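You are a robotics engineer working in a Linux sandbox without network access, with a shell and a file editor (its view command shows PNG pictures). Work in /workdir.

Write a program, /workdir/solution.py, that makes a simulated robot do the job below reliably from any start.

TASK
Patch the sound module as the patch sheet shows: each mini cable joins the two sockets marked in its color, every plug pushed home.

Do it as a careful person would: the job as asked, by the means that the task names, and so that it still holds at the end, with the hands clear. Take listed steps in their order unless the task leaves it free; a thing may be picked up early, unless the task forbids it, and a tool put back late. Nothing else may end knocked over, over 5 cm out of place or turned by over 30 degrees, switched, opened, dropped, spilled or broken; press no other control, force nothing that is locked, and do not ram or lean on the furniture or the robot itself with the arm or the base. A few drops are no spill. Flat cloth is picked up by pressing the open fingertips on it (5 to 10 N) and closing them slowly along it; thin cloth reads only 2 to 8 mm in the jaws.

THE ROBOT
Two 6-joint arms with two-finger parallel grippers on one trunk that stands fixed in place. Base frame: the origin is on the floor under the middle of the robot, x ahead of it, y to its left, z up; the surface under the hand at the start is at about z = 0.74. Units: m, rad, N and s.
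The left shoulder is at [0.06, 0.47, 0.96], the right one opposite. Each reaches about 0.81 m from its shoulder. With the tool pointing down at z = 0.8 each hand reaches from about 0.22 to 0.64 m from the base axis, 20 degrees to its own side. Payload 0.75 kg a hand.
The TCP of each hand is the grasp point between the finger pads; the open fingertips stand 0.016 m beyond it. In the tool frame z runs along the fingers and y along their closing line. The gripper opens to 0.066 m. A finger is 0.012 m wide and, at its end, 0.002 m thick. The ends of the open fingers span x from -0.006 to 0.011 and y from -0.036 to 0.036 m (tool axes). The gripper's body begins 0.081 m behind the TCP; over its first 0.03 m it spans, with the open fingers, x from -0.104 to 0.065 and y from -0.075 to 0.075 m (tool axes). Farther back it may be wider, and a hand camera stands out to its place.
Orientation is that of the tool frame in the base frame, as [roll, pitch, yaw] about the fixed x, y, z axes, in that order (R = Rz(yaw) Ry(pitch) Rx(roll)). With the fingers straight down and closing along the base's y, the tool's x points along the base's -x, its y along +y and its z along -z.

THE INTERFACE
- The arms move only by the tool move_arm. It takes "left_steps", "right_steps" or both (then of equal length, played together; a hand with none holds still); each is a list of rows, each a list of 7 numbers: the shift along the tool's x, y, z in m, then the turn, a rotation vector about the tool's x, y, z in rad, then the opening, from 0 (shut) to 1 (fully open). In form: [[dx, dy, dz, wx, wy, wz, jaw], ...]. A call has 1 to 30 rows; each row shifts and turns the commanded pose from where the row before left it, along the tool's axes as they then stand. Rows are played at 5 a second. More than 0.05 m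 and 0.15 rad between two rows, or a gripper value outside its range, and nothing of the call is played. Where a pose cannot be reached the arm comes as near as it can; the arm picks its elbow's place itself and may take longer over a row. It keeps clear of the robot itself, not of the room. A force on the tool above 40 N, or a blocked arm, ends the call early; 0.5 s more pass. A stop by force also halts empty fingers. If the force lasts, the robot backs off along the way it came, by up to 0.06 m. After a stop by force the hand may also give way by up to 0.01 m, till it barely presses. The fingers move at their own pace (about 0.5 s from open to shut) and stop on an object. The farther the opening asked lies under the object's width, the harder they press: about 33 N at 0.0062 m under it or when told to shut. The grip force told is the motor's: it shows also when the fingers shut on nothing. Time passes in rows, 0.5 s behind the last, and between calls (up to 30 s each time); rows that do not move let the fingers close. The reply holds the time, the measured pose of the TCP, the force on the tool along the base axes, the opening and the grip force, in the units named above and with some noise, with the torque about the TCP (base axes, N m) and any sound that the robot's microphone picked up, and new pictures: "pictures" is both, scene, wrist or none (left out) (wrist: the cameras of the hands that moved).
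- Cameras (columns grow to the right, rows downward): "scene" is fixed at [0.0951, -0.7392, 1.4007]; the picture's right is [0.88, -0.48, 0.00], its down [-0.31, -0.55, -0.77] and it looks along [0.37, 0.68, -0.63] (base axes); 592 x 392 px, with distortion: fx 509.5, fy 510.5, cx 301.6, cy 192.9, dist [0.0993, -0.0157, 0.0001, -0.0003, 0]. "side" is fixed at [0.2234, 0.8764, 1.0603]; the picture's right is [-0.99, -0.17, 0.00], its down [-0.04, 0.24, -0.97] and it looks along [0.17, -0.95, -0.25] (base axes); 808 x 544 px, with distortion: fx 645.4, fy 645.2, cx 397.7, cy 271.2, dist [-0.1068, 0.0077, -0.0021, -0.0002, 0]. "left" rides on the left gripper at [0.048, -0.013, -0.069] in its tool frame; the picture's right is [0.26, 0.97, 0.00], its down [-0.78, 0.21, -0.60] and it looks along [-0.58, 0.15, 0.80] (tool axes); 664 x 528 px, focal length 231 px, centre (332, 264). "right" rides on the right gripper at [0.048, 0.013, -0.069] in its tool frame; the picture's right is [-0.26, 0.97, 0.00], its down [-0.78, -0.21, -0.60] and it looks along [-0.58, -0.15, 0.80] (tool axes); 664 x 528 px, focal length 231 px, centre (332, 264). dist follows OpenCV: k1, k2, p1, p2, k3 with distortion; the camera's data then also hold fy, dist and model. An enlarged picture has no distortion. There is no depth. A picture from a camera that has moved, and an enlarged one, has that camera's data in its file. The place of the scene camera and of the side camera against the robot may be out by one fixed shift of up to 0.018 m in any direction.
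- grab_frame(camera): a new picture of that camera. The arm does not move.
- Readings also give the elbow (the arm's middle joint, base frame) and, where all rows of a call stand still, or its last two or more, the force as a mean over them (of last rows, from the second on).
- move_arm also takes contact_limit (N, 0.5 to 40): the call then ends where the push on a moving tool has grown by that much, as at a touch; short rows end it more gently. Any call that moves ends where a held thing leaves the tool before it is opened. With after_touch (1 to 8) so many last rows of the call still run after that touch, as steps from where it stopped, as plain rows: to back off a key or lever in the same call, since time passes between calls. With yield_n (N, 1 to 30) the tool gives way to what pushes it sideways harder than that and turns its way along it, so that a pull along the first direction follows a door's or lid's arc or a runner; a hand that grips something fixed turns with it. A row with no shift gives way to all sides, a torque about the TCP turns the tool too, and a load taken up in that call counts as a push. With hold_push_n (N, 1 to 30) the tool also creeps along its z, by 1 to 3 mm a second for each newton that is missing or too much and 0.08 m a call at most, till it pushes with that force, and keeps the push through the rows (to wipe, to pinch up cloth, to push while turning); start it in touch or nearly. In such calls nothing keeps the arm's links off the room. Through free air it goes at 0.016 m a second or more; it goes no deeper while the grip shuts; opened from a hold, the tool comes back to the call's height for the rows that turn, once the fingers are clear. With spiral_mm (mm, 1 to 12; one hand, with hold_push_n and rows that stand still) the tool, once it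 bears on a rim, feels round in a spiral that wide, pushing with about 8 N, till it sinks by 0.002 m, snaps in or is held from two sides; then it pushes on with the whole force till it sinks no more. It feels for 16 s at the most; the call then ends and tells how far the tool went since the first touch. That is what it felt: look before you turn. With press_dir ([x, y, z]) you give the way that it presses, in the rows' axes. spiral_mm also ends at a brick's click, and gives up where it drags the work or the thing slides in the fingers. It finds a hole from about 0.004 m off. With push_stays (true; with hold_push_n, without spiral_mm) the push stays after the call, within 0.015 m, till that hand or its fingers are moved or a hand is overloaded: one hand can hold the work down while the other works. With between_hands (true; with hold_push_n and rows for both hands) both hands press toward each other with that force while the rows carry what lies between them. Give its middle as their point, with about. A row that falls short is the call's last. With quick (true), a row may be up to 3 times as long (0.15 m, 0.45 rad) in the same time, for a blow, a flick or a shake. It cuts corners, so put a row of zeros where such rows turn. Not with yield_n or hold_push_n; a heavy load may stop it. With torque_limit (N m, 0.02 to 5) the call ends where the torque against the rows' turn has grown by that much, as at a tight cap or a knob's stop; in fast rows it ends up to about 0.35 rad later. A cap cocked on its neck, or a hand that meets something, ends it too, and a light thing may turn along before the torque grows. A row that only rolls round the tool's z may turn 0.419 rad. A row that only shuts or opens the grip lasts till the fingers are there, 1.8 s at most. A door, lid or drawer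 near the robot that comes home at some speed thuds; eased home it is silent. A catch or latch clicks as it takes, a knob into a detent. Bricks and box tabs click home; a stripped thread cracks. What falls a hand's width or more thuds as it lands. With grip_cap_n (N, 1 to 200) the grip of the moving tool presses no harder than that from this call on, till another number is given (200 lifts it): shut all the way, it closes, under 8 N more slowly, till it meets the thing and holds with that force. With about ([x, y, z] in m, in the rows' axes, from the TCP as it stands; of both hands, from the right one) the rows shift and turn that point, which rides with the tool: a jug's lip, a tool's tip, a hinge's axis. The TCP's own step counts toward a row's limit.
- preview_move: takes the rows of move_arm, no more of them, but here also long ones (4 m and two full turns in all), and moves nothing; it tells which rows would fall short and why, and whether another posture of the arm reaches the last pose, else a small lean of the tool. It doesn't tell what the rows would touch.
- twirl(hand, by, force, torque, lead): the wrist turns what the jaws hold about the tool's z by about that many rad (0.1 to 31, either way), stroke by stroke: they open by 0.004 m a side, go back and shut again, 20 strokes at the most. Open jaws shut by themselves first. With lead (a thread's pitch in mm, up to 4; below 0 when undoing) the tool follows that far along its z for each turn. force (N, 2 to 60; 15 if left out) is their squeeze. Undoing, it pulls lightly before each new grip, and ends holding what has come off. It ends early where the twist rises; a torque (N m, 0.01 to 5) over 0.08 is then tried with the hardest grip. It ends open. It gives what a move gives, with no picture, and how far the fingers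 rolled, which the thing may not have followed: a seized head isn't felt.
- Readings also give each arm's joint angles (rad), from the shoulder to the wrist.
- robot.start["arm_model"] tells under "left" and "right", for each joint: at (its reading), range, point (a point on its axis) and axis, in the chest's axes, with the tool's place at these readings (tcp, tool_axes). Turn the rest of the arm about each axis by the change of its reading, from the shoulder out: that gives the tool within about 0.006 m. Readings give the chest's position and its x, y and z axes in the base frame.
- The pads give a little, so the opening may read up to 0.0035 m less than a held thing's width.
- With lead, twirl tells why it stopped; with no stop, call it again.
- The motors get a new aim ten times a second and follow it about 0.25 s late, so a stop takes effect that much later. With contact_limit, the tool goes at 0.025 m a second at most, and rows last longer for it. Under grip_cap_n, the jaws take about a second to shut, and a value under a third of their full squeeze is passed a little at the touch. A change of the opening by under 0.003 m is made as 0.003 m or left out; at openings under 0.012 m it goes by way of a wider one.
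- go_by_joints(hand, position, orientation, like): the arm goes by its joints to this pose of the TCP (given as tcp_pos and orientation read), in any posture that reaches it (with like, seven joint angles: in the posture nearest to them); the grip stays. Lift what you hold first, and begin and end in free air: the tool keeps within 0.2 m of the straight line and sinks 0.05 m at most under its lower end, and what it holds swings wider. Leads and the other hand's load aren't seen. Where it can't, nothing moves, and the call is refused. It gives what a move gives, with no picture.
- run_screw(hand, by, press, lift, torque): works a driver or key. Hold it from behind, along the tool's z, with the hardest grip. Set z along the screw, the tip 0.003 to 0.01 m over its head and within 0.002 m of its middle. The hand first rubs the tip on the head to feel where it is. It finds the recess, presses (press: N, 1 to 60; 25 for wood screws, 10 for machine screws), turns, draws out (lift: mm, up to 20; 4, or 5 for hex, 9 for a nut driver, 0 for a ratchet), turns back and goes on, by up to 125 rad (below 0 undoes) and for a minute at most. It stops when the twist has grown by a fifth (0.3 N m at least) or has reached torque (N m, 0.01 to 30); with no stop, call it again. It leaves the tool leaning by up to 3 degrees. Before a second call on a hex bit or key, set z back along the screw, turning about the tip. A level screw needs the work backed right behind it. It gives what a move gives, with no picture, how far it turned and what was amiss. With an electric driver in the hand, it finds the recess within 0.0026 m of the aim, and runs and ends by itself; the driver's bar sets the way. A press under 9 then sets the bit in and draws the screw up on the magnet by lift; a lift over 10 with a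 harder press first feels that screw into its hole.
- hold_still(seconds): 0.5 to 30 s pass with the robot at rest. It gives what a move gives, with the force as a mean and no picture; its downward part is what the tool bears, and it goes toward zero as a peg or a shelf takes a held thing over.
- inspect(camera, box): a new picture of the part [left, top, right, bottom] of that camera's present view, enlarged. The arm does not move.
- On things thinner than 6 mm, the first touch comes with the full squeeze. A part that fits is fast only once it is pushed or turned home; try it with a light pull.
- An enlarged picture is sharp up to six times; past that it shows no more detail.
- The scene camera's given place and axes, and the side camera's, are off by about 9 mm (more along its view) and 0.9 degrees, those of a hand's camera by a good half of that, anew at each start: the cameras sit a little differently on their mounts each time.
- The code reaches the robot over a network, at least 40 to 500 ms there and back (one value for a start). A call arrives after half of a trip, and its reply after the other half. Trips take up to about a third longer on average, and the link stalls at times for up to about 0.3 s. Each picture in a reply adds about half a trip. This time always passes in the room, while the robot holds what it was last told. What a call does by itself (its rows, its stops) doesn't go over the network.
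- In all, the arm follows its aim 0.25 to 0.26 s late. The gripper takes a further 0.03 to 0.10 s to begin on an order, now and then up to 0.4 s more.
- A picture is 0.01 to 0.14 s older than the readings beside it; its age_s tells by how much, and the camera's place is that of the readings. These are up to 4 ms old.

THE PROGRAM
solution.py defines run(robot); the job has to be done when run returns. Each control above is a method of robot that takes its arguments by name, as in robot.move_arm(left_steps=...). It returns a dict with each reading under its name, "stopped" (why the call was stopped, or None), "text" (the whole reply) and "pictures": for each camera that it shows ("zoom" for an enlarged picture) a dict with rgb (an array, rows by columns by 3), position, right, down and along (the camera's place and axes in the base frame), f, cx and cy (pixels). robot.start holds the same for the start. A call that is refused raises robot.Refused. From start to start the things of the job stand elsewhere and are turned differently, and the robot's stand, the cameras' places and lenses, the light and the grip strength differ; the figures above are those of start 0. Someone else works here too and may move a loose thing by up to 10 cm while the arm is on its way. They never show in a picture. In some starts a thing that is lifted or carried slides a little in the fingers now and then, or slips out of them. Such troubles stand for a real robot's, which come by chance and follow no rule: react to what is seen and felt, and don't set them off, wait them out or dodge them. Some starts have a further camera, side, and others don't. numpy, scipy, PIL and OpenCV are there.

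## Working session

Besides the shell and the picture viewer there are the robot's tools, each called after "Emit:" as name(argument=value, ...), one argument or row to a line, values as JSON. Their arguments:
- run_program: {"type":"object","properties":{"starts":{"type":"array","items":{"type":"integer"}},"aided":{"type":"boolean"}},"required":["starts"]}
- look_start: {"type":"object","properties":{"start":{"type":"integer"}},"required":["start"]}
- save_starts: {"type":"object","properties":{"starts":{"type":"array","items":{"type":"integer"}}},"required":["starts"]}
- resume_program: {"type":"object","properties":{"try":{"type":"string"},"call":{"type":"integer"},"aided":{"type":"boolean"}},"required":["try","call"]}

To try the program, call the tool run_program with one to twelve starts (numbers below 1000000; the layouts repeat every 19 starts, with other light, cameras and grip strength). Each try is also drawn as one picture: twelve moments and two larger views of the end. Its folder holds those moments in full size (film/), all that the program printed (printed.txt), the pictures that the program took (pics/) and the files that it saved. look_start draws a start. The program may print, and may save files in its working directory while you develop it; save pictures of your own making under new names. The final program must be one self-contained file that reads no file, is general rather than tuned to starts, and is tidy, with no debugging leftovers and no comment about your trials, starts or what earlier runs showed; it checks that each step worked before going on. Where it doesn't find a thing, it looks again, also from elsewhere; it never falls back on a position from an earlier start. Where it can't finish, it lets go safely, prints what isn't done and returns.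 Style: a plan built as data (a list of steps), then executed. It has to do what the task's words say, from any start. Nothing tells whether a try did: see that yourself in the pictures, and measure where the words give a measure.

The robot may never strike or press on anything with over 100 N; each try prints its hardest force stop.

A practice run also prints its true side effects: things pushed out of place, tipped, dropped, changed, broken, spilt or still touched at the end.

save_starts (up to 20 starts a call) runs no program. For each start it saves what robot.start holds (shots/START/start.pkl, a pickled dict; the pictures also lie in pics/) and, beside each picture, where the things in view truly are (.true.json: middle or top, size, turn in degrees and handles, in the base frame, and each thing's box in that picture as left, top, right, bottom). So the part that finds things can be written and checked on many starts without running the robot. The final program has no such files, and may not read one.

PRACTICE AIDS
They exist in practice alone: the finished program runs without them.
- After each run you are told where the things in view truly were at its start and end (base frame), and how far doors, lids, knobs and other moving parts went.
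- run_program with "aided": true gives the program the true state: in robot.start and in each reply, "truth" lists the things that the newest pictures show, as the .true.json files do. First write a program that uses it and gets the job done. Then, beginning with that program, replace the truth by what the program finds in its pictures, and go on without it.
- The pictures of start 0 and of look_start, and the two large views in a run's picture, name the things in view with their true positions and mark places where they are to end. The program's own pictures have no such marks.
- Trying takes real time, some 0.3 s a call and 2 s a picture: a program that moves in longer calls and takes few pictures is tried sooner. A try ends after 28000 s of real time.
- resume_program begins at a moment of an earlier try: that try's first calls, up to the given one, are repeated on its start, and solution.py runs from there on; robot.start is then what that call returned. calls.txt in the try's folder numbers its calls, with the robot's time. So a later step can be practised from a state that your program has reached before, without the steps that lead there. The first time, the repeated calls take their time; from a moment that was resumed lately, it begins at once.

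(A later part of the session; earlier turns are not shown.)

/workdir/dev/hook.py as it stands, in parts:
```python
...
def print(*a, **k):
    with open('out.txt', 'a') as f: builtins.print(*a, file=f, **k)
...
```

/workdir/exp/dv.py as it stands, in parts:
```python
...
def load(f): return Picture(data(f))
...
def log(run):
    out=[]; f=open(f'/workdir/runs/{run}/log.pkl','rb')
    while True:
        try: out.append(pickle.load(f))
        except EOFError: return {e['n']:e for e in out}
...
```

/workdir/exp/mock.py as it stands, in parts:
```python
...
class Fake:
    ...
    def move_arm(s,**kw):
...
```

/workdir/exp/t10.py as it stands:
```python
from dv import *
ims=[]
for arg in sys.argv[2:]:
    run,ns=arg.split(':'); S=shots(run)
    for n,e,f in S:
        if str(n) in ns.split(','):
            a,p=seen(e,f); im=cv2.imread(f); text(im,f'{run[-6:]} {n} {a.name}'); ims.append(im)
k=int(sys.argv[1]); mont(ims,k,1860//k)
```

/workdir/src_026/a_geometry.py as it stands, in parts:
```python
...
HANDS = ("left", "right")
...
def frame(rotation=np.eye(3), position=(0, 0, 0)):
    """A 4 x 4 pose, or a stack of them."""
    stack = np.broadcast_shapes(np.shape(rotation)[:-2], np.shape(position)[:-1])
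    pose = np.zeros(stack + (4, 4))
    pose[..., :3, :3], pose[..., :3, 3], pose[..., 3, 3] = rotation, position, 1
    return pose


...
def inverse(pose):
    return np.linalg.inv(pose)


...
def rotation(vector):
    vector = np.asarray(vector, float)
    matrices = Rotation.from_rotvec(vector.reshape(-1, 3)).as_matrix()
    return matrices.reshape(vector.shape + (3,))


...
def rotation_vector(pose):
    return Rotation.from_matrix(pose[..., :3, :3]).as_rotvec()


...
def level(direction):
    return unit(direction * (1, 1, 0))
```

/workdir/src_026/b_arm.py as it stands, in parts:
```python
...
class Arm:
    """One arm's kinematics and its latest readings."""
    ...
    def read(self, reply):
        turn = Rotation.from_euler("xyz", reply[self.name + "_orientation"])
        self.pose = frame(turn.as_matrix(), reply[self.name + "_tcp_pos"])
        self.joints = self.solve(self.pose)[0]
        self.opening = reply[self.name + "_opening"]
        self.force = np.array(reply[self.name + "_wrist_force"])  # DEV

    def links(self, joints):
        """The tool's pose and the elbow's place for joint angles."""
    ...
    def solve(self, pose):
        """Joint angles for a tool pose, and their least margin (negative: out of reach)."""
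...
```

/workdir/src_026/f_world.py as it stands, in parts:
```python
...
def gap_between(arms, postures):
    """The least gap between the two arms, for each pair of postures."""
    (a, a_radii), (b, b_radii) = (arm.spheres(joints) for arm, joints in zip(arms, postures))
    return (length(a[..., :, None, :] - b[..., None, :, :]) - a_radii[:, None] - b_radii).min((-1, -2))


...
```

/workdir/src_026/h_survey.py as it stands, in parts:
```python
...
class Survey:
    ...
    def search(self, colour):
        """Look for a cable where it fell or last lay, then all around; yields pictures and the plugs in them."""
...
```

```bash
cd /workdir/exp; cat > cj.py <<'E'
# integrated command vs measured joints: cj.py run hand n0 n1
from dv import *
import re
def series(run,hand):
    L=log(run); st=pickle.load(open(f'/workdir/runs/{run}/start.pkl','rb')); A=Arm(hand,st); cmd=A.pose.copy(); out=[]
    ns=sorted(L)
    for n in ns:
        e=L[n]; t=e['text']
        m=re.search(hand+r'_joint angles: \[([^\]]*)\]',t)
        if not m: continue
        q=np.delete(np.array(m.group(1).split(','),float),2)
        g=lambda k: np.array(re.search(hand+'_'+k+r': \[([^\]]*)\]',t).group(1).split(','),float)
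        pose=frame(Rotation.from_euler('xyz',g('orientation')).as_matrix(),g('tcp_pos'))
        rows=e['kw'].get(hand+'_steps',[]); c0=A.solve(cmd)[0]
        for r in rows: cmd=cmd@frame(rotation(r[3:6]),r[:3])
        if 'now the measured' in t or 'passed its limit' in t: cmd=pose.copy()
        out.append((n,len(rows),A.solve(cmd)[0],A.solve(pose)[0],q,g('wrist_force')))
    return out
if __name__=='__main__':
    np.set_printoptions(precision=0,suppress=True,formatter={'float':lambda x:f'{x:5.0f}'})
    S=series(sys.argv[1],sys.argv[2]); 
    for (n0,_,c0,m0,q0,_),(n,k,c,m,q,f) in zip(S,S[1:]):
        if int(sys.argv[3])<=n<=int(sys.argv[4]): print(n,k,'dcmd',(c-c0)*1e3,'dq',(m-m0)*1e3,'lead',(c-m)*1e3,'q5 %.2f'%m[4],f)
E
python3 cj.py 026_start0 left 318 346;python3 cj.py 026_start0 right 64 92
```

```text
318 0 dcmd [    0     0     0     0     0     0] dq [   -0    -1     1     1    -2    -1] lead [   -0   -20     3    -2    -8     6] q5 0.50 [    1    -2    -1]
319 0 dcmd [    0     0     0     0     0     0] dq [   -1    -0    -2     1     2    -1] lead [    0   -20     5    -4   -10     7] q5 0.50 [    2    -0     0]
321 28 dcmd [ -343   529   432  1226   234 -3445] dq [ -342   504   435  1218   225 -3431] lead [   -1     5     2     5    -1    -7] q5 0.72 [   -2     6     1]
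323 4 dcmd [  130    82   -31   117  -139   -79] dq [  125    83   -31   110  -131   -82] lead [    5     4     3    12    -9    -4] q5 0.59 [   -2     4     2]
325 1 dcmd [    2    37    -7    29    -9   -38] dq [    1    38   -11    21    -8   -26] lead [    6     3     7    19   -10   -16] q5 0.58 [   -4     5     2]
327 2 dcmd [   -3     0     7    31    12   -24] dq [    2    -1     2    23    -1   -17] lead [    2     5    12    28     3   -22] q5 0.58 [   -1     1     2]
329 5 dcmd [    2    31     1    -1    -1     2] dq [   -2    21    -1    20     5   -14] lead [    5    14    14     7    -3    -6] q5 0.59 [   -2     0     6]
331 3 dcmd [   -3    16    -7    32    -8   -37] dq [    1     4     2    33     1   -27] lead [    1    27     5     6   -13   -16] q5 0.59 [   -3     7    11]
333 5 dcmd [    2   -86     9    12     4     0] dq [    1   -23    -2     4    -1    -6] lead [    3   -36    15    15    -7    -9] q5 0.59 [    2    -4    -3]
335 2 dcmd [    1    -0    -2   -47    -5    36] dq [   -1    -1     2   -38    -0    30] lead [    4   -35    12     6   -12    -3] q5 0.59 [    2    -3    -3]
337 2 dcmd [   -1    -0     2    25     1   -18] dq [   -0    -1     0    -2    -0     5] lead [    3   -34    14    33   -11   -26] q5 0.59 [    2    -2    -3]
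339 2 dcmd [   -0     0     0    41    14   -30] dq [   -0    -2    -1    49     3   -39] lead [    3   -32    15    25    -0   -17] q5 0.59 [    3    -5    -2]
341 2 dcmd [   -0    -0    -1   -22     1    16] dq [    0    -1     3     3     1    -2] lead [    3   -32    10     1     1     1] q5 0.59 [    2    -6    -4]
343 5 dcmd [    0    80     4     4    -1    -4] dq [   -0    32     2    -2     0     3] lead [    3    17    13     6    -1    -5] q5 0.59 [   -1    -0     6]
345 3 dcmd [    5    14   -13     5   -13   -11] dq [    5     5    -5     8    -7    -5] lead [    3    26     5     4    -7   -11] q5 0.58 [   -4     4     9]
64 0 dcmd [    0     0     0     0     0     0] dq [    1     1     1    -2     1     3] lead [   -1     4     6     5    -4    -2] q5 0.66 [   -1    -0     2]
67 4 dcmd [ -123   120  -134     9  -112   -70] dq [ -120   117  -124    21  -106   -76] lead [   -4     7    -4    -7   -11     4] q5 0.55 [   -3    -6     1]
69 2 dcmd [   -3    38   -12    35    -5   -29] dq [   -3    41   -16    31    -8   -29] lead [   -4     4     0    -3    -8     4] q5 0.54 [   -4    -5     1]
71 2 dcmd [    2     0     7   -30    -7    22] dq [   -1    -0     2   -26    -8    20] lead [   -1     5     6    -7    -6     5] q5 0.54 [   -1    -2     2]
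73 5 dcmd [   -1    29     2    -0    -0     0] dq [    1    18    -2   -13    -5     3] lead [   -3    15    10     6    -1     2] q5 0.53 [   -4    -5     8]
75 3 dcmd [   -5    11    16   -36   -17    35] dq [   -3     0     5   -32   -12    25] lead [   -5    26    20     2    -6    12] q5 0.52 [   -1    -0    12]
77 5 dcmd [    3   -85   -13    -2     0    -4] dq [   -2   -21     1     5    -0     2] lead [   -0   -39     7    -5    -6     5] q5 0.52 [    2     4    -3]
79 2 dcmd [   -2     0     2    37    17   -26] dq [    1    -2    -1    33     9   -24] lead [   -3   -37     9    -1     2     2] q5 0.53 [    2     3    -3]
81 5 dcmd [    1    75    -1    -1    -1     1] dq [   -1    24     0     0    -1     2] lead [   -1    14     8    -2     2     1] q5 0.53 [    1     1     5]
83 3 dcmd [   -5    14   -13    -5   -13    13] dq [   -1     8   -10    -4     1    -2] lead [   -6    20     6    -2   -11    15] q5 0.53 [   -6    -6     8]
86 0 dcmd [    0     0     0     0     0     0] dq [   -2     1    -1    -0    -3     0] lead [   -4    20     7    -2    -9    15] q5 0.53 [   -5    -4    10]
87 0 dcmd [    0     0     0     0     0     0] dq [    0     0     0    -5    -0     5] lead [   -4    19     6     3    -8    10] q5 0.53 [   -5    -6     8]
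88 0 dcmd [    0     0     0     0     0     0] dq [   -0     0    -1     1     0    -1] lead [   -4    19     7     2    -9    11] q5 0.53 [   -4    -6     9]
90 7 dcmd [    1     6    -8   -35    -5    27] dq [    1    27    -3   -14    -8    18] lead [   -5    -2     3   -18    -6    20] q5 0.52 [   -7    -6     2]
92 1 dcmd [   -0    -0     0     0    -0    -0] dq [   -3     0     0   -11    -2     5] lead [   -2    -2     2    -8    -4    15] q5 0.52 [   -1    -1     1]
```

```bash
cd /workdir; cat build.py; cat > dev/d2.py <<'E'
def run(robot):
    arms=[Arm(h,robot.start) for h in HANDS]; cmd={a:a.pose.copy() for a in arms}
    def go(goals,shares):
        rows={}
        for a in arms:
            q0=a.solve(cmd[a])[0]; P=a.links(q0+np.outer(shares,goals[a]-q0))[0]; P=np.array([cmd[a],*P]); S=inverse(P[:-1])@P[1:]
            rows[a.name+'_steps']=[[*s[:3,3],*rotation_vector(s),0.3] for s in S]; cmd[a]=P[-1]
        r=robot.move_arm(**rows); out=[]
        for a in arms:
            a.read(r); out.append((a.solve(cmd[a])[0],a.joints,np.delete(r[a.name+'_joint angles'],2)))
        return r['time'],out
    base={arms[0]:np.array([-0.85,0.62,1.5,0.9,0.59,-1.1]),arms[1]:np.array([0.6,0.6,1.45,-0.3,0.53,0.4])}
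    go(base,np.linspace(0,1,31)[1:]); log=[]
    def step(tag,d,shares):
        t,out=go({a:a.solve(cmd[a])[0]+np.array(d)*1e-3 for a in arms},shares); log.append((tag,d,len(shares),t,out))
    step('rest',[0]*6,[1]*3)
    pair=np.array([0,0,0,1,0,-.8]); pitch=np.array([0,0,0,0,1,0])
    for d in (10,10,10,10,-10,-10,-10,-10,-10,25,-25,25,-25):
        step('pair2',pair*d,[.6,1]); step(' zero',[0]*6,[1]*3)
    for d in (10,10,10,10,-10,-10,-10,-10,-10,25,-25,25,-25): step('pair5',pair*d,[.3,.6,.8,.9,1])
    for d in (6,6,6,6,-6,-6,-6,-6,-6,15,-15,15,-15): step('pitch2',pitch*d,[.6,1])
    for d in (10,10,10,10,-10,-10,-10,-10,-10): step('q4',np.array([0,0,0,d,0,0]),[.6,1])
    for d in (20,10,5,5,5,5,5,-50,-10,50,5,5,5): step('sh',np.array([0,d,0,0,0,0]),[.6,1])
    for d in (3,3,3,3,-3,-3,-3,-3,-3): step('waist',np.array([d,0,0,0,0,0]),[.6,1])
    pickle.dump(log,open('ident.pkl','wb'))
E
python3 - <<'E'
import sys; sys.path.insert(0,'/workdir/exp')
from dv import *
st=pickle.load(open('/workdir/shots/0/start.pkl','rb')); A=[Arm(h,st) for h in HANDS]
Q=[np.array([-0.85,0.62,1.5,0.9,0.59,-1.1]),np.array([0.6,0.6,1.45,-0.3,0.53,0.4])]
print([a.links(q)[0][:3,3] for a,q in zip(A,Q)],gap_between(A,Q))
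E
python3 build.py dev/d2.py
```

```text
import sys,glob
parts=sorted(glob.glob('/workdir/src/[a-z]_*.py'))
code=''.join(open(p).read() for p in parts)
open('/workdir/exp/core.py','w').write(code)
if len(sys.argv)>1:
    if sys.argv[1]=='final': code=''.join(l for l in code.splitlines(True) if '# DEV' not in l)
    else: code+='\n\n'+open('/workdir/dev/hook.py').read()+open(sys.argv[1]).read()
    compile(code,'solution.py','exec')
    open('/workdir/solution.py','w').write(code)
[array([0.5114, 0.0884, 0.8671]), array([ 0.5669, -0.1593,  0.8702])] 0.14081067480357815
```

Emit:
run_program(
  starts=[3],
)

```text
start 3: the program ran to its end; ended at 100 s after 85 calls; force stops 0; side effects: none; picture: runs/027_start3/film.png
truly, at the start (base frame, m): yellow mini cable middle [0.457, 0.362, 0.742]; yellow mini plug middle [0.364, 0.398, 0.745], turned -100.0 degrees; yellow mini plug middle [0.357, 0.361, 0.745], turned -100.0 degrees; green mini cable middle [0.586, 0.23, 0.752]; green mini plug middle [0.511, 0.282, 0.745], turned -116.0 degrees; green mini plug middle [0.494, 0.246, 0.745], turned -116.0 degrees; red mini cable middle [0.561, -0.242, 0.744]; red mini plug middle [0.464, -0.222, 0.746], turned -94.0 degrees; red mini plug middle [0.465, -0.248, 0.746], turned -98.0 degrees; purple mini cable middle [0.535, 0.306, 0.743]; purple mini plug middle [0.446, 0.357, 0.746], turned -111.0 degrees; purple mini plug middle [0.439, 0.317, 0.745], turned -110.0 degrees; blue mini cable middle [0.484, -0.194, 0.742]; blue mini plug middle [0.391, -0.171, 0.745], turned -101.0 degrees; blue mini plug middle [0.384, -0.208, 0.745], turned -101.0 degrees; orange mini cable middle [0.482, -0.253, 0.742]
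truly, at the end (base frame, m): yellow mini cable middle [0.457, 0.362, 0.742]; yellow mini plug middle [0.364, 0.398, 0.745], turned -100.0 degrees; yellow mini plug middle [0.357, 0.361, 0.745], turned -100.0 degrees; green mini cable middle [0.586, 0.23, 0.752]; green mini plug middle [0.511, 0.282, 0.745], turned -116.0 degrees; green mini plug middle [0.494, 0.246, 0.745], turned -116.0 degrees; red mini cable middle [0.561, -0.242, 0.744]; red mini plug middle [0.464, -0.222, 0.746], turned -94.0 degrees; red mini plug middle [0.465, -0.248, 0.746], turned -98.0 degrees; purple mini cable middle [0.535, 0.306, 0.743]; purple mini plug middle [0.446, 0.357, 0.746], turned -111.0 degrees; purple mini plug middle [0.439, 0.317, 0.745], turned -110.0 degrees; blue mini cable middle [0.484, -0.194, 0.742]; blue mini plug middle [0.391, -0.171, 0.745], turned -101.0 degrees; blue mini plug middle [0.384, -0.208, 0.745], turned -101.0 degrees; orange mini cable middle [0.482, -0.253, 0.742]
```

```bash
cd /workdir; python3 - <<'E'
import pickle,numpy as np
np.set_printoptions(formatter={'float':lambda x:f'{x:3.0f}'},linewidth=200)
L=pickle.load(open('runs/027_start3/ident.pkl','rb')); o0=L[0][4]
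for tag,d,n,t,out in L:
    print(f'{tag:6s}',*[f'cmd{(c-b[0])[[0,1,3,4,5]]*1e3} q{(m-b[0])*1e3} |' for (c,m,q),b in zip(out,o0)])
E
```

```text
rest   cmd[  0   0   0   0   0] q[ -1 -12  -8 -16   6  10] | cmd[  0   0   0   0   0] q[  4  -8  -6   4   6  10] |
pair2  cmd[  0   0  10  -0  -8] q[ -1 -11  -5  10   5 -17] | cmd[ -0   0  10  -0  -8] q[  2  -8  -5  17   4 -11] |
 zero  cmd[  0   0  10   0  -8] q[ -0 -11  -5   5   4 -10] | cmd[ -0   0  10  -0  -8] q[  2  -7  -5  19   6 -13] |
pair2  cmd[  0   0  20  -0 -16] q[ -1  -8  -5   8   3 -13] | cmd[ -0   0  20  -0 -16] q[  1  -7  -3  24   3 -14] |
 zero  cmd[  0   0  20   0 -16] q[ -1  -8  -5   9   3 -14] | cmd[ -0   0  20  -0 -16] q[ -0  -6  -4  31   1 -17] |
pair2  cmd[  0   0  30  -0 -24] q[ -0  -7  -5  19  -2 -15] | cmd[ -0   0  30  -0 -24] q[ -1  -6  -3  33  -3 -20] |
 zero  cmd[  0   0  30   0 -24] q[ -1  -6  -5  22  -0 -18] | cmd[ -0   0  30  -0 -24] q[ -1  -6  -3  35  -0 -21] |
pair2  cmd[  0   0  40  -0 -32] q[ -1  -6  -5  35   0 -31] | cmd[ -0   0  40  -0 -32] q[ -0  -5  -3  42   1 -33] |
 zero  cmd[  0   0  40   0 -32] q[ -0  -7  -3  37  -3 -32] | cmd[ -0   0  40  -0 -32] q[ -0  -5  -5  44   4 -35] |
pair2  cmd[  0   0  30   0 -24] q[ -1  -5  -5  32  -0 -31] | cmd[ -0   0  30  -0 -24] q[ -0  -4  -4  44   4 -35] |
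 zero  cmd[  0   0  30  -0 -24] q[ -2  -4  -4  34   2 -34] | cmd[ -0   0  30  -0 -24] q[ -0  -4  -4  44   3 -34] |
pair2  cmd[  0   0  20   0 -16] q[ -1  -6  -3  23   1 -22] | cmd[ -0   0  20  -0 -16] q[ -1  -4  -3  25   2 -14] |
 zero  cmd[  0   0  20   0 -16] q[ -1  -6  -1  17   1 -15] | cmd[ -0   0  20  -0 -16] q[ -0  -4  -2  24   1 -13] |
pair2  cmd[  0   0  10   0  -8] q[ -1  -6   1  21  -3 -18] | cmd[ -0   0  10  -0  -8] q[  0  -3  -4  22   4 -10] |
 zero  cmd[  0   0  10   0  -8] q[ -1  -6   2  23  -4 -20] | cmd[ -0   0  10  -0  -8] q[  0  -3  -4  21   4 -10] |
pair2  cmd[  0   0   0   0   0] q[ -1  -5  -0  -6  -2   2] | cmd[ -0   0   0  -0  -0] q[  0  -3  -3  10   4  -3] |
 zero  cmd[  0   0   0   0   0] q[ -1  -4  -1  -6  -2   2] | cmd[ -0   0   0  -0  -0] q[  1  -3  -2   9   3  -2] |
pair2  cmd[  0   0 -10   0   8] q[ -1  -4  -1  -2  -1  -4] | cmd[ -0   0 -10  -0   8] q[  1  -3  -2   9   3  -2] |
 zero  cmd[  0   0 -10   0   8] q[ -1  -5   1  -1  -3  -4] | cmd[ -0   0 -10  -0   8] q[  0  -3  -3   9   3  -2] |
pair2  cmd[  0   0  15   0 -12] q[ -1  -3  -1   1   2  -3] | cmd[ -0   0  15  -0 -12] q[ -1  -2  -3  32   3 -26] |
 zero  cmd[  0   0  15   0 -12] q[ -1  -3  -3  -1   3  -1] | cmd[ -0   0  15  -0 -12] q[ -1  -2  -2  38   3 -31] |
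pair2  cmd[  0   0 -10   0   8] q[ -1  -4  -2   0   1  -4] | cmd[ -0   0 -10  -0   8] q[ -1  -2  -1  13   2  -8] |
 zero  cmd[  0   0 -10   0   8] q[ -1  -3  -2  -2   1  -1] | cmd[ -0   0 -10  -0   8] q[ -1  -2  -1  16   0 -12] |
pair2  cmd[  0   0  15   0 -12] q[ -1  -3  -3  -2   4   2] | cmd[ -0   0  15  -0 -12] q[  0  -2  -0  11   1  -5] |
 zero  cmd[  0   0  15   0 -12] q[ -1  -3  -4  -3   5   3] | cmd[ -0   0  15  -0 -12] q[  1  -1  -2  10   3  -4] |
pair2  cmd[  0   0 -10   0   8] q[ -1  -3  -3 -14   4   7] | cmd[ -0   0 -10  -0   8] q[  0  -1  -0   1  -5   1] |
 zero  cmd[  0   0 -10   0   8] q[ -1  -3  -4 -15   5   5] | cmd[ -0   0 -10  -0   8] q[  0  -1   1  -2  -5   3] |
pair5  cmd[  0   0   0   0   0] q[ -1  -2  -4 -18   6  10] | cmd[ -0   0   0  -0  -0] q[ -0  -1   2   2  -4  -0] |
pair5  cmd[  0   0  10   0  -8] q[ -1  -2  -4  -0   3  -5] | cmd[ -0   0  10  -0  -8] q[  0  -1   2  19  -2  -7] |
pair5  cmd[  0   0  20   0 -16] q[ -1  -1  -4  13  -1 -12] | cmd[ -0   0  20  -0 -16] q[  0  -1   3  18  -3  -6] |
pair5  cmd[  0   0  30   0 -24] q[ -0  -2  -2  27  -5 -21] | cmd[ -0   0  30  -0 -24] q[  0  -0   1  30   2 -23] |
pair5  cmd[  0   0  20   0 -16] q[ -0  -1  -2  27  -4 -24] | cmd[ -0   0  20  -0 -16] q[  0  -0   0  32   2 -27] |
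pair5  cmd[  0   0  10   0  -8] q[  0  -2   1  -5  -3   1] | cmd[ -0   0  10  -0  -8] q[ -0   0   0  13   1  -5] |
pair5  cmd[  0   0   0   0   0] q[  0  -1   1  -1  -3  -4] | cmd[ -0   0   0  -0  -0] q[  0   0   0   9   2  -1] |
pair5  cmd[  0   0 -10   0   8] q[  0  -2   2  -6  -5  -1] | cmd[ -0   0 -10  -0   8] q[ -1   1  -2   3   3  -1] |
pair5  cmd[  0   0 -20   0  16] q[ -1  -0  -1 -11  -1  -0] | cmd[ -0   0 -20  -0  16] q[ -1   1  -1   3   0  -2] |
pair5  cmd[  0   0   5   0  -4] q[ -1   0  -3  -8   3   1] | cmd[ -0   0   5  -0  -4] q[ -1   1  -0   1   0   2] |
pair5  cmd[  0   0 -20   0  16] q[ -1  -0  -1 -20   1  14] | cmd[ -0   0 -20  -0  16] q[ -1   2  -2 -12   5  17] |
pair5  cmd[  0   0   5   0  -4] q[ -1   0  -2 -15   1  15] | cmd[ -0   0   5  -0  -4] q[ -1   2  -3  18   3 -11] |
pair5  cmd[  0   0 -20   0  16] q[ -0   0  -3 -29   2  17] | cmd[ -0   0 -20  -0  16] q[ -1   2  -1 -10   1  16] |
pitch2 cmd[  0   0 -20   6  16] q[ -1   0  -1 -22   3  12] | cmd[ -0   0 -20   6  16] q[ -2   2  -2  -5   3  12] |
pitch2 cmd[  0   0 -20  12  16] q[ -1   1  -2 -18   3  12] | cmd[ -0   0 -20  12  16] q[ -1   2   1 -18   4  23] |
pitch2 cmd[  0   0 -20  18  16] q[ -0   0  -3 -36  17  27] | cmd[ -0   0 -20  18  16] q[ -2   2   2 -10  18  16] |
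pitch2 cmd[  0   0 -20  24  16] q[  0  -0  -1 -35  17  26] | cmd[ -0   0 -20  24  16] q[ -2   2   2 -10  18  16] |
pitch2 cmd[  0   0 -20  18  16] q[ -0   1  -4 -23  20  15] | cmd[ -0   0 -20  18  16] q[ -1   2   2 -10  18  16] |
pitch2 cmd[  0   0 -20  12  16] q[ -0   1  -3 -21  14  13] | cmd[ -0   0 -20  12  16] q[ -1   2   2  -8  19  13] |
pitch2 cmd[  0   0 -20   6  16] q[ -1   1  -2 -21   9  12] | cmd[ -0   0 -20   6  16] q[ -1   2   1  -2  14   6] |
pitch2 cmd[  0   0 -20   0  16] q[ -1   1  -3 -25   5  17] | cmd[ -0   0 -20  -0  16] q[ -1   2   2 -10   9  11] |
pitch2 cmd[  0   0 -20  -6  16] q[ -1   0  -1 -24   1  18] | cmd[ -0   0 -20  -6  16] q[ -1   2   0  -6   5   6] |
pitch2 cmd[  0   0 -20   9  16] q[  0   2  -4 -32   5  25] | cmd[ -0   0 -20   9  16] q[ -1   2   1  -1   3   1] |
pitch2 cmd[  0   0 -20  -6  16] q[ -0   3  -5 -29   6  20] | cmd[ -0   0 -20  -6  16] q[ -1   2   0   1  -2   1] |
pitch2 cmd[  0   0 -20   9  16] q[ -0   3  -6 -31   9  23] | cmd[ -0   0 -20   9  16] q[  1   2   3 -19   2  25] |
pitch2 cmd[  0   0 -20  -6  16] q[ -0   2  -3 -24   4  17] | cmd[ -0   0 -20  -6  16] q[  1   2   2 -11  -4  16] |
q4     cmd[  0   0 -10  -6  16] q[ -1   2  -3 -19   3  18] | cmd[ -0   0 -10  -6  16] q[  1   3   3 -12  -5  21] |
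q4     cmd[  0   0   0  -6  16] q[ -1   2  -4 -14   4  19] | cmd[ -0   0   0  -6  16] q[  1   3   1   3  -4  19] |
q4     cmd[  0   0  10  -6  16] q[ -1   3  -6   1  -2  19] | cmd[ -0   0  10  -6  16] q[  0   3   2  27  -6   4] |
q4     cmd[  0   0  20  -6  16] q[ -1   2  -5   2  -4  28] | cmd[ -0   0  20  -6  16] q[  0   2   2  34  -4  11] |
q4     cmd[  0   0  10  -6  16] q[ -1   2  -4   4  -6  21] | cmd[ -0   0  10  -6  16] q[  1   3   2  23  -5  12] |
q4     cmd[  0   0   0  -6  16] q[ -1   1  -1   0  -6  16] | cmd[ -0   0   0  -6  16] q[  0   3   1  16  -5  15] |
q4     cmd[  0   0 -10  -6  16] q[ -1   2  -1 -16  -7  21] | cmd[ -0   0 -10  -6  16] q[  1   3   3  -2  -6  16] |
q4     cmd[  0   0 -20  -6  16] q[ -1   2  -2 -28  -9  21] | cmd[ -0   0 -20  -6  16] q[  0   3   4 -10  -8  17] |
q4     cmd[  0   0 -30  -6  16] q[ -1   2  -2 -34  -5  17] | cmd[ -0   0 -30  -6  16] q[  0   2   3 -13  -7   7] |
sh     cmd[  0  20 -30  -6  16] q[ -0   6  -3 -40  -5  22] | cmd[ -0  20 -30  -6  16] q[  1  11   3 -18  -8  15] |
sh     cmd[  0  30 -30  -6  16] q[ -1  18  -2 -42  -5  21] | cmd[ -0  30 -30  -6  16] q[ -1  22   3 -19  -8  13] |
sh     cmd[  0  35 -30  -6  16] q[ -1  25  -1 -38  -7  18] | cmd[ -0  35 -30  -6  16] q[  0  24   1 -20  -6  17] |
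sh     cmd[  0  40 -30  -6  16] q[ -1  28  -3 -37  -4  16] | cmd[ -0  40 -30  -6  16] q[ -1  28   2 -17  -7  13] |
sh     cmd[  0  45 -30  -6  16] q[  0  33  -4 -47  -5  34] | cmd[ -0  45 -30  -6  16] q[ -1  34   1 -17  -9  14] |
sh     cmd[  0  50 -30  -6  16] q[  1  38  -3 -47  -6  33] | cmd[ -0  50 -30  -6  16] q[ -0  39   1  -4  -2  -7] |
sh     cmd[  0  55 -30  -6  16] q[  1  44  -2 -32  -8  17] | cmd[ -0  55 -30  -6  16] q[ -1  46  -0  -3  -3  -9] |
sh     cmd[  0   5 -30  -6  16] q[  0  40  -3 -37  -5  22] | cmd[ -0   5 -30  -6  16] q[  1  45   1 -20  -3  13] |
sh     cmd[  0  -5 -30  -6  16] q[  0  33  -4 -41  -3  19] | cmd[ -0  -5 -30  -6  16] q[  1  32  -2 -18  -0  11] |
sh     cmd[  0  45 -30  -6  16] q[ -0  36  -4 -37  -4  17] | cmd[ -0  45 -30  -6  16] q[  2  40  -3 -24  -3  19] |
sh     cmd[  0  50 -30  -6  16] q[  1  40  -6 -37  -7  20] | cmd[ -0  50 -30  -6  16] q[  1  43  -3 -19  -2  17] |
sh     cmd[  0  55 -30  -6  16] q[  2  45  -4 -43 -12  26] | cmd[ -0  55 -30  -6  16] q[  1  46  -3 -23  -7  21] |
sh     cmd[  0  60 -30  -6  16] q[  1  51  -5 -40  -9  23] | cmd[ -0  60 -30  -6  16] q[  1  50  -0 -14  -9   4] |
waist  cmd[  3  60 -30  -6  16] q[  2  51  -3 -37 -11  21] | cmd[  3  60 -30  -6  16] q[  1  51  -1 -12  -7   2] |
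waist  cmd[  6  60 -30  -6  16] q[  4  52  -2 -43  -8  23] | cmd[  6  60 -30  -6  16] q[  4  51  -1 -17  -9  12] |
waist  cmd[  9  60 -30  -6  16] q[  7  53  -4 -44  -6  24] | cmd[  9  60 -30  -6  16] q[  6  54  -1 -17  -6  15] |
waist  cmd[ 12  60 -30  -6  16] q[ 12  52  -2 -43 -10  25] | cmd[ 12  60 -30  -6  16] q[ 11  54  -0 -16  -4   9] |
waist  cmd[  9  60 -30  -6  16] q[ 12  53  -4 -46  -6  27] | cmd[  9  60 -30  -6  16] q[ 10  54   0 -11  -7   1] |
waist  cmd[  6  60 -30  -6  16] q[  9  54  -5 -45  -6  26] | cmd[  6  60 -30  -6  16] q[  8  55  -1 -11  -7   4] |
waist  cmd[  3  60 -30  -6  16] q[  4  53  -3 -42  -7  18] | cmd[  3  60 -30  -6  16] q[  5  54  -0  -9  -7   1] |
waist  cmd[  0  60 -30  -6  16] q[  1  55  -4 -41  -4  23] | cmd[ -0  60 -30  -6  16] q[  1  56  -3  -5  -4  -5] |
waist  cmd[ -3  60 -30  -6  16] q[ -3  54  -2 -39  -2  19] | cmd[ -3  60 -30  -6  16] q[ -1  56  -2 -20  -6   9] |
```

```bash
cd /workdir; python3 - <<'E'
import sys; sys.path.insert(0,'/workdir/exp')
from dv import *
np.set_printoptions(formatter={'float':lambda x:f'{x:4.1f}'},linewidth=200)
st=pickle.load(open('/workdir/shots/3/start.pkl','rb')); A=[Arm(h,st) for h in HANDS]
L=pickle.load(open('runs/027_start3/ident.pkl','rb')); o0=L[0][4]
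for k in (0,1):
    D=np.array([o[4][k][2]-o[4][k][1]*([1,1,1,1,1,1]) for o in L]); Q=np.array([o[4][k][2] for o in L]); M=np.array([o[4][k][1] for o in L])
    print('std reported-ik',np.minimum((Q-M).std(0),(Q+M).std(0))*1e3)
for i,(tag,d,n,t,out) in enumerate(L):
    if i<12 or i>52:
      s=''
      for a,(c,m,q) in zip(A,out):
        C,Mm=a.links(c)[0],a.links(m)[0]; h=level(C[:3,2]); F=np.array([h,np.cross(Z,h),Z])
        s+=f' pos{F@(Mm-C)[:3,3]*1e3} rot{rotation_vector(inverse(C)@Mm)*1e3} |'
      print(f'{tag:6s}',s)
E
```

```text
std reported-ik [ 0.6  0.8  1.1  1.8  1.2  1.8]
std reported-ik [ 0.6  0.6  1.0  1.9  1.3  2.3]
rest    pos[ 1.1 -1.8  8.8] rot[ 4.8 -7.1 -11.7] | pos[ 1.0  2.5  6.3] rot[-3.4 -7.6 12.7] |
pair2   pos[ 1.6 -1.1  8.5] rot[ 0.8 -12.4 -15.9] | pos[ 0.8  2.1  5.6] rot[-4.9 -7.0  2.9] |
 zero   pos[ 1.4 -1.1  8.0] rot[ 2.2 -9.8 -13.8] | pos[ 0.7  2.1  5.3] rot[-4.9 -5.0  2.8] |
pair2   pos[ 0.5 -1.4  5.7] rot[ 4.0 -4.2 -12.5] | pos[ 0.8  1.4  5.0] rot[-3.0 -6.8  5.4] |
 zero   pos[ 0.5 -1.4  5.5] rot[ 4.0 -4.2 -12.5] | pos[ 1.0  1.3  4.7] rot[-6.2 -6.7  9.5] |
pair2   pos[ 0.8 -2.1  5.4] rot[ 7.5 -6.0 -5.3] | pos[ 1.7  0.5  4.9] rot[-3.5 -10.6  8.9] |
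 zero   pos[ 0.8 -1.9  5.0] rot[ 5.5 -6.0 -5.3] | pos[ 1.4  0.5  4.7] rot[-3.5 -8.6  8.9] |
pair2   pos[ 1.1 -1.7  5.3] rot[ 4.1 -7.6 -8.0] | pos[ 1.1  0.3  4.2] rot[-1.7 -6.6  2.3] |
 zero   pos[ 0.9 -1.5  4.9] rot[ 5.5 -8.0 -6.6] | pos[ 1.1  0.3  4.1] rot[-1.7 -4.6  2.2] |
pair2   pos[ 1.3 -1.6  4.7] rot[ 2.7 -9.2 -9.1] | pos[ 0.7  1.3  3.6] rot[-6.4 -2.8  2.8] |
 zero   pos[ 1.1 -1.5  4.4] rot[ 0.7 -9.2 -9.1] | pos[ 0.7  1.3  3.5] rot[-6.4 -2.8  2.8] |
pair2   pos[ 1.0 -1.0  4.6] rot[ 1.0 -8.6 -6.7] | pos[ 1.0  0.3  3.5] rot[-2.3 -4.7  7.8] |
q4      pos[-0.6  0.5 -0.8] rot[-4.7  7.0 -5.0] | pos[-1.3  0.2 -2.6] rot[ 1.6  5.7  0.9] |
q4      pos[-0.9  0.2 -0.7] rot[-3.5  8.8 -8.6] | pos[-1.2  0.5 -2.7] rot[-0.4  7.3  4.6] |
q4      pos[ 0.0 -1.2  0.0] rot[ 0.6  2.6 -5.0] | pos[-1.5  1.4 -3.1] rot[-6.8  8.4  1.7] |
q4      pos[-0.8 -1.3 -0.8] rot[ 4.2  7.2 -4.1] | pos[-1.6  1.1 -2.7] rot[-5.2  8.7  6.3] |
q4      pos[ 0.0 -1.2 -0.3] rot[ 2.3  1.3  0.1] | pos[-1.6  1.3 -2.9] rot[-5.0  8.5  5.8] |
q4      pos[-0.3 -0.6 -0.5] rot[ 0.4  0.3  0.9] | pos[-1.4  1.2 -2.8] rot[-6.3  8.5 12.0] |
q4      pos[-0.9 -1.1 -1.4] rot[ 3.2  3.6  1.1] | pos[-1.5  1.0 -2.9] rot[-3.6  6.9  5.0] |
q4      pos[-0.4 -1.5 -0.9] rot[ 5.4  2.0 -0.6] | pos[-1.5  0.9 -3.1] rot[-4.6  6.7  8.8] |
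q4      pos[-0.4 -0.9 -0.9] rot[ 1.3  2.1 -1.2] | pos[-1.7  1.3 -3.0] rot[-7.7  7.9  5.1] |
sh      pos[ 0.9 -1.6  8.3] rot[ 6.1 -9.2 -9.2] | pos[-0.5  1.5  3.6] rot[-7.2 -4.5  9.4] |
sh      pos[ 0.4 -1.7  6.9] rot[ 6.5 -6.3 -10.2] | pos[-0.0  0.9  3.9] rot[-6.6 -5.5  8.7] |
sh      pos[ 0.3 -1.8  5.6] rot[ 6.4 -6.3 -8.2] | pos[ 0.2  1.3  5.5] rot[-6.2 -7.2 11.0] |
sh      pos[ 0.8 -1.6  7.4] rot[ 4.6 -8.4 -11.4] | pos[ 0.4  1.0  6.2] rot[-7.4 -8.2 10.6] |
sh      pos[ 0.6 -1.8  7.0] rot[ 7.9 -4.8 -3.0] | pos[ 0.7  1.4  5.7] rot[-8.1 -9.1 11.1] |
sh      pos[ 0.8 -1.7  7.0] rot[ 8.6 -5.0 -5.0] | pos[-0.7  1.8  5.1] rot[-11.2 -0.8  0.8] |
sh      pos[ 1.6 -1.5  7.2] rot[ 5.6 -11.5 -6.8] | pos[-0.4  1.7  4.4] rot[-11.8 -0.7  1.1] |
sh      pos[-2.8  2.0 -20.0] rot[-8.3 32.1 12.7] | pos[-5.3  0.2 -24.6] rot[ 0.8 44.6 -1.4] |
sh      pos[-2.9  2.0 -21.4] rot[-9.1 35.8  7.1] | pos[-4.2  0.2 -21.9] rot[ 0.6 41.5 -1.2] |
sh      pos[ 1.1 -1.6  6.1] rot[ 4.2 -7.1 -10.7] | pos[ 0.5  1.6  3.7] rot[-3.7 -4.3  8.3] |
sh      pos[ 2.1 -2.2  7.6] rot[ 6.7 -11.3 -8.8] | pos[ 0.5  1.8  4.4] rot[-5.3 -4.1 10.4] |
sh      pos[ 1.6 -2.3  6.3] rot[11.4 -8.2 -7.6] | pos[ 1.7  2.2  6.5] rot[-6.0 -12.0 11.4] |
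sh      pos[ 1.8 -2.2  6.4] rot[ 8.7 -8.6 -8.9] | pos[ 0.7  2.8  5.9] rot[-10.4 -9.6  2.3] |
waist   pos[ 0.9 -2.9  5.8] rot[10.2 -9.3 -5.8] | pos[ 1.0  1.1  5.6] rot[-8.8 -7.4  4.6] |
waist   pos[-0.3 -2.7  4.6] rot[ 9.4 -3.9 -7.0] | pos[ 1.4  0.4  5.2] rot[-7.2 -8.9 10.7] |
waist   pos[-0.3 -3.0  4.4] rot[ 8.0 -3.1 -6.0] | pos[ 1.0  0.0  3.7] rot[-5.6 -4.8 13.0] |
waist   pos[ 0.4 -1.9  4.5] rot[ 9.0 -4.1 -6.2] | pos[ 0.2  0.5  3.4] rot[-5.8 -2.2  7.6] |
waist   pos[ 1.3 -0.4  4.3] rot[ 5.5 -1.4 -8.9] | pos[-0.3  2.4  3.1] rot[-10.4 -2.7  1.7] |
waist   pos[ 1.5 -0.2  4.0] rot[ 4.9 -1.3 -9.6] | pos[-0.3  3.1  2.8] rot[-10.9 -2.4  4.2] |
waist   pos[ 0.8 -1.0  3.9] rot[ 6.1 -2.7 -12.4] | pos[-0.4  3.4  3.0] rot[-11.9 -2.6  2.5] |
waist   pos[ 0.7 -1.0  3.7] rot[ 3.8 -1.8 -7.3] | pos[ 0.0  2.7  2.7] rot[-11.9 -0.7  0.7] |
waist   pos[ 0.1 -0.3  3.5] rot[ 0.8 -0.8 -7.1] | pos[ 0.4  2.6  3.0] rot[-6.9 -4.7  1.0] |
```

```bash
cd /workdir
cd exp; python3 - <<'E'
from dv import *
L=log('026_start0'); print([n for n,e in L.items() if 108<n<200 and e['name']=='inspect'])
E
python3 t10.py 4 026_start0:111,113,115,117,119,121,123,125,127,143,145,147,149,154,156,158
```

```text
[112, 114, 116, 118, 120, 122, 124, 126, 128, 131, 134, 137, 141, 143, 145, 147, 149, 151, 153, 155, 157, 159, 162, 165, 168, 172, 174, 176, 178, 180, 182, 184, 186, 188, 190, 193, 196]
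```

```bash
cd /workdir/exp; python3 t10.py 5 026_start0:112,114,116,118,120,122,124,126,143,145,147,149,153,155,157,176,178,180,182,188
```

```text
(no output)
```

View /workdir/v/a.png

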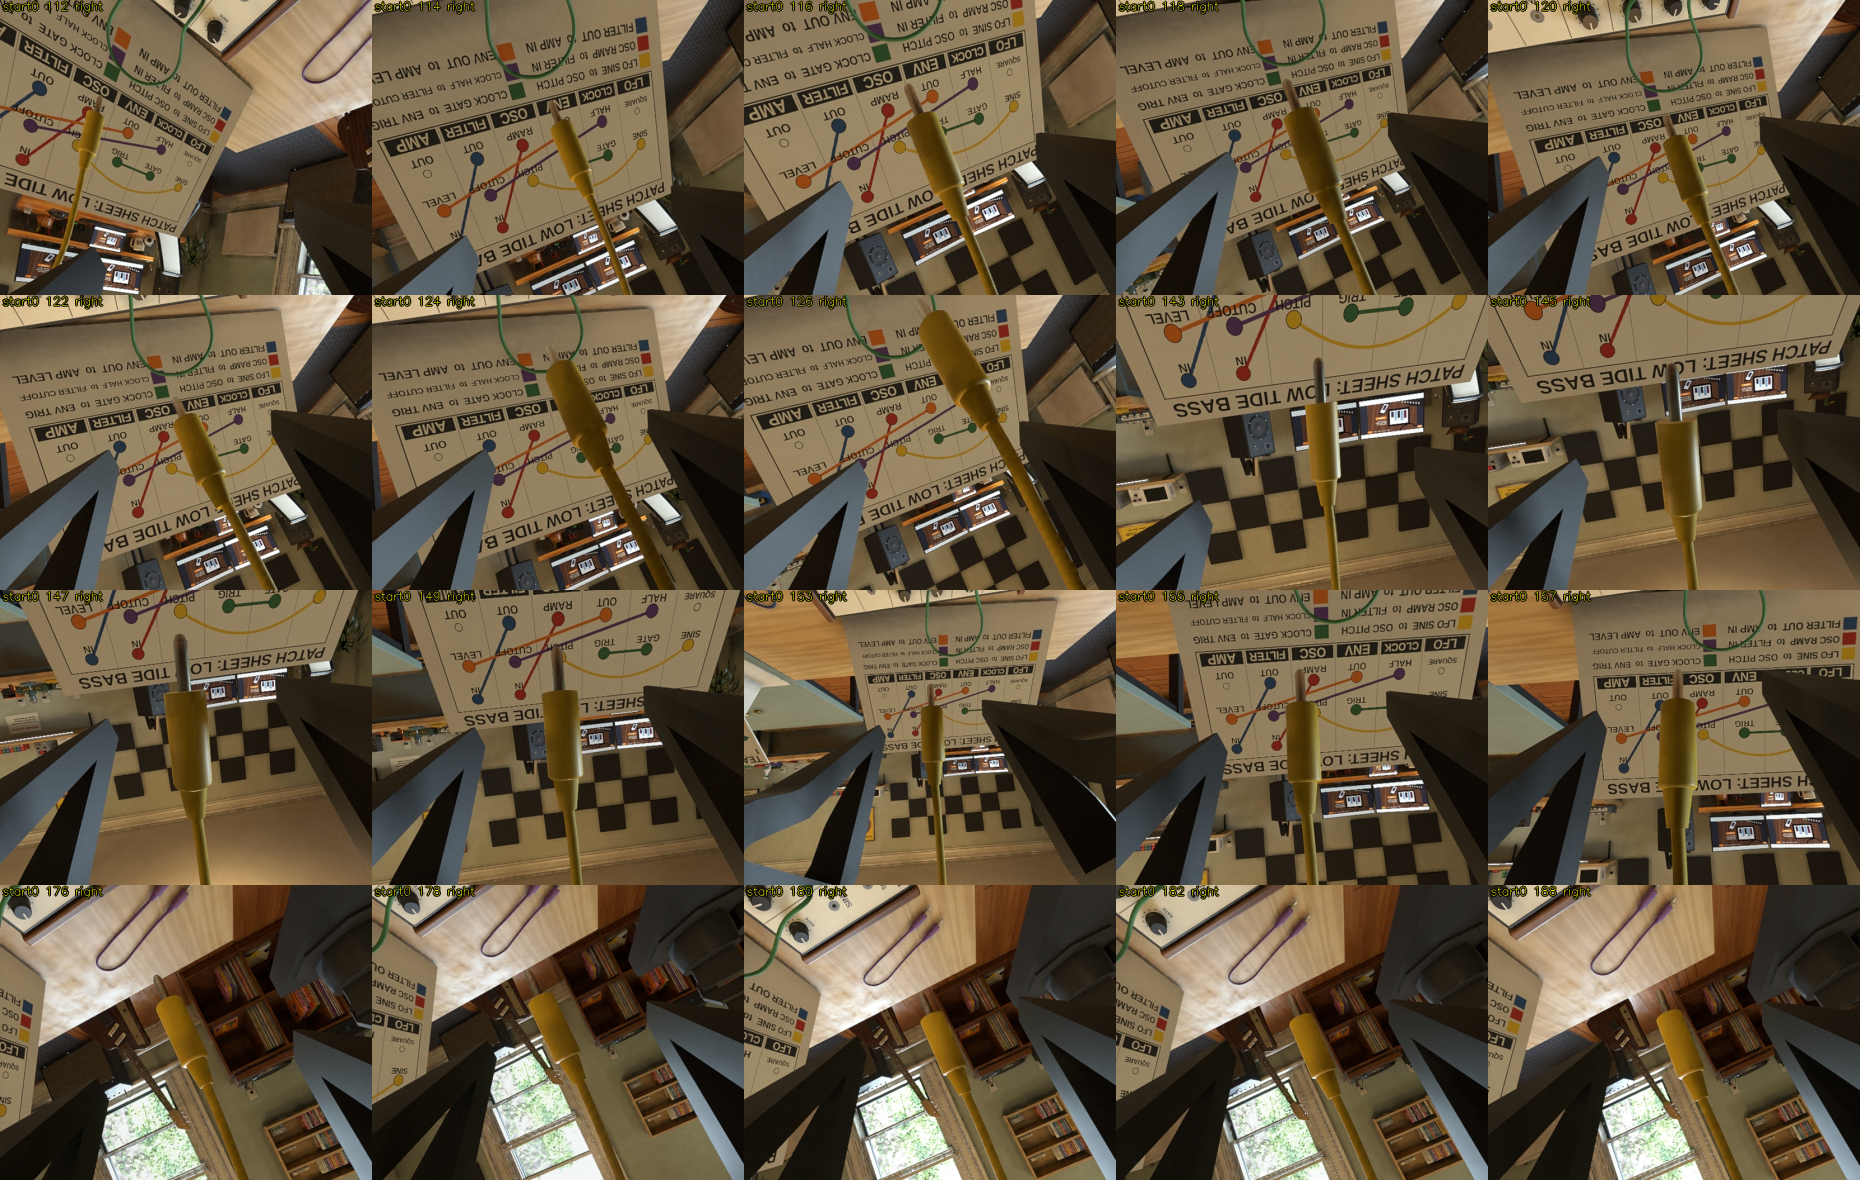

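```bash
cd /workdir; ls runs/026_start0/film/; python3 - <<'E'
import cv2,glob,numpy as np
F=sorted(glob.glob('runs/026_start0/film/*'))
print(cv2.imread(F[0]).shape)
E
```

```text
00_0s.png
01_27s.png
02_44s.png
03_73s.png
04_95s.png
05_117s.png
06_144s.png
07_179s.png
08_222s.png
09_278s.png
10_331s.png
11_395s.png
(400, 640, 3)
```

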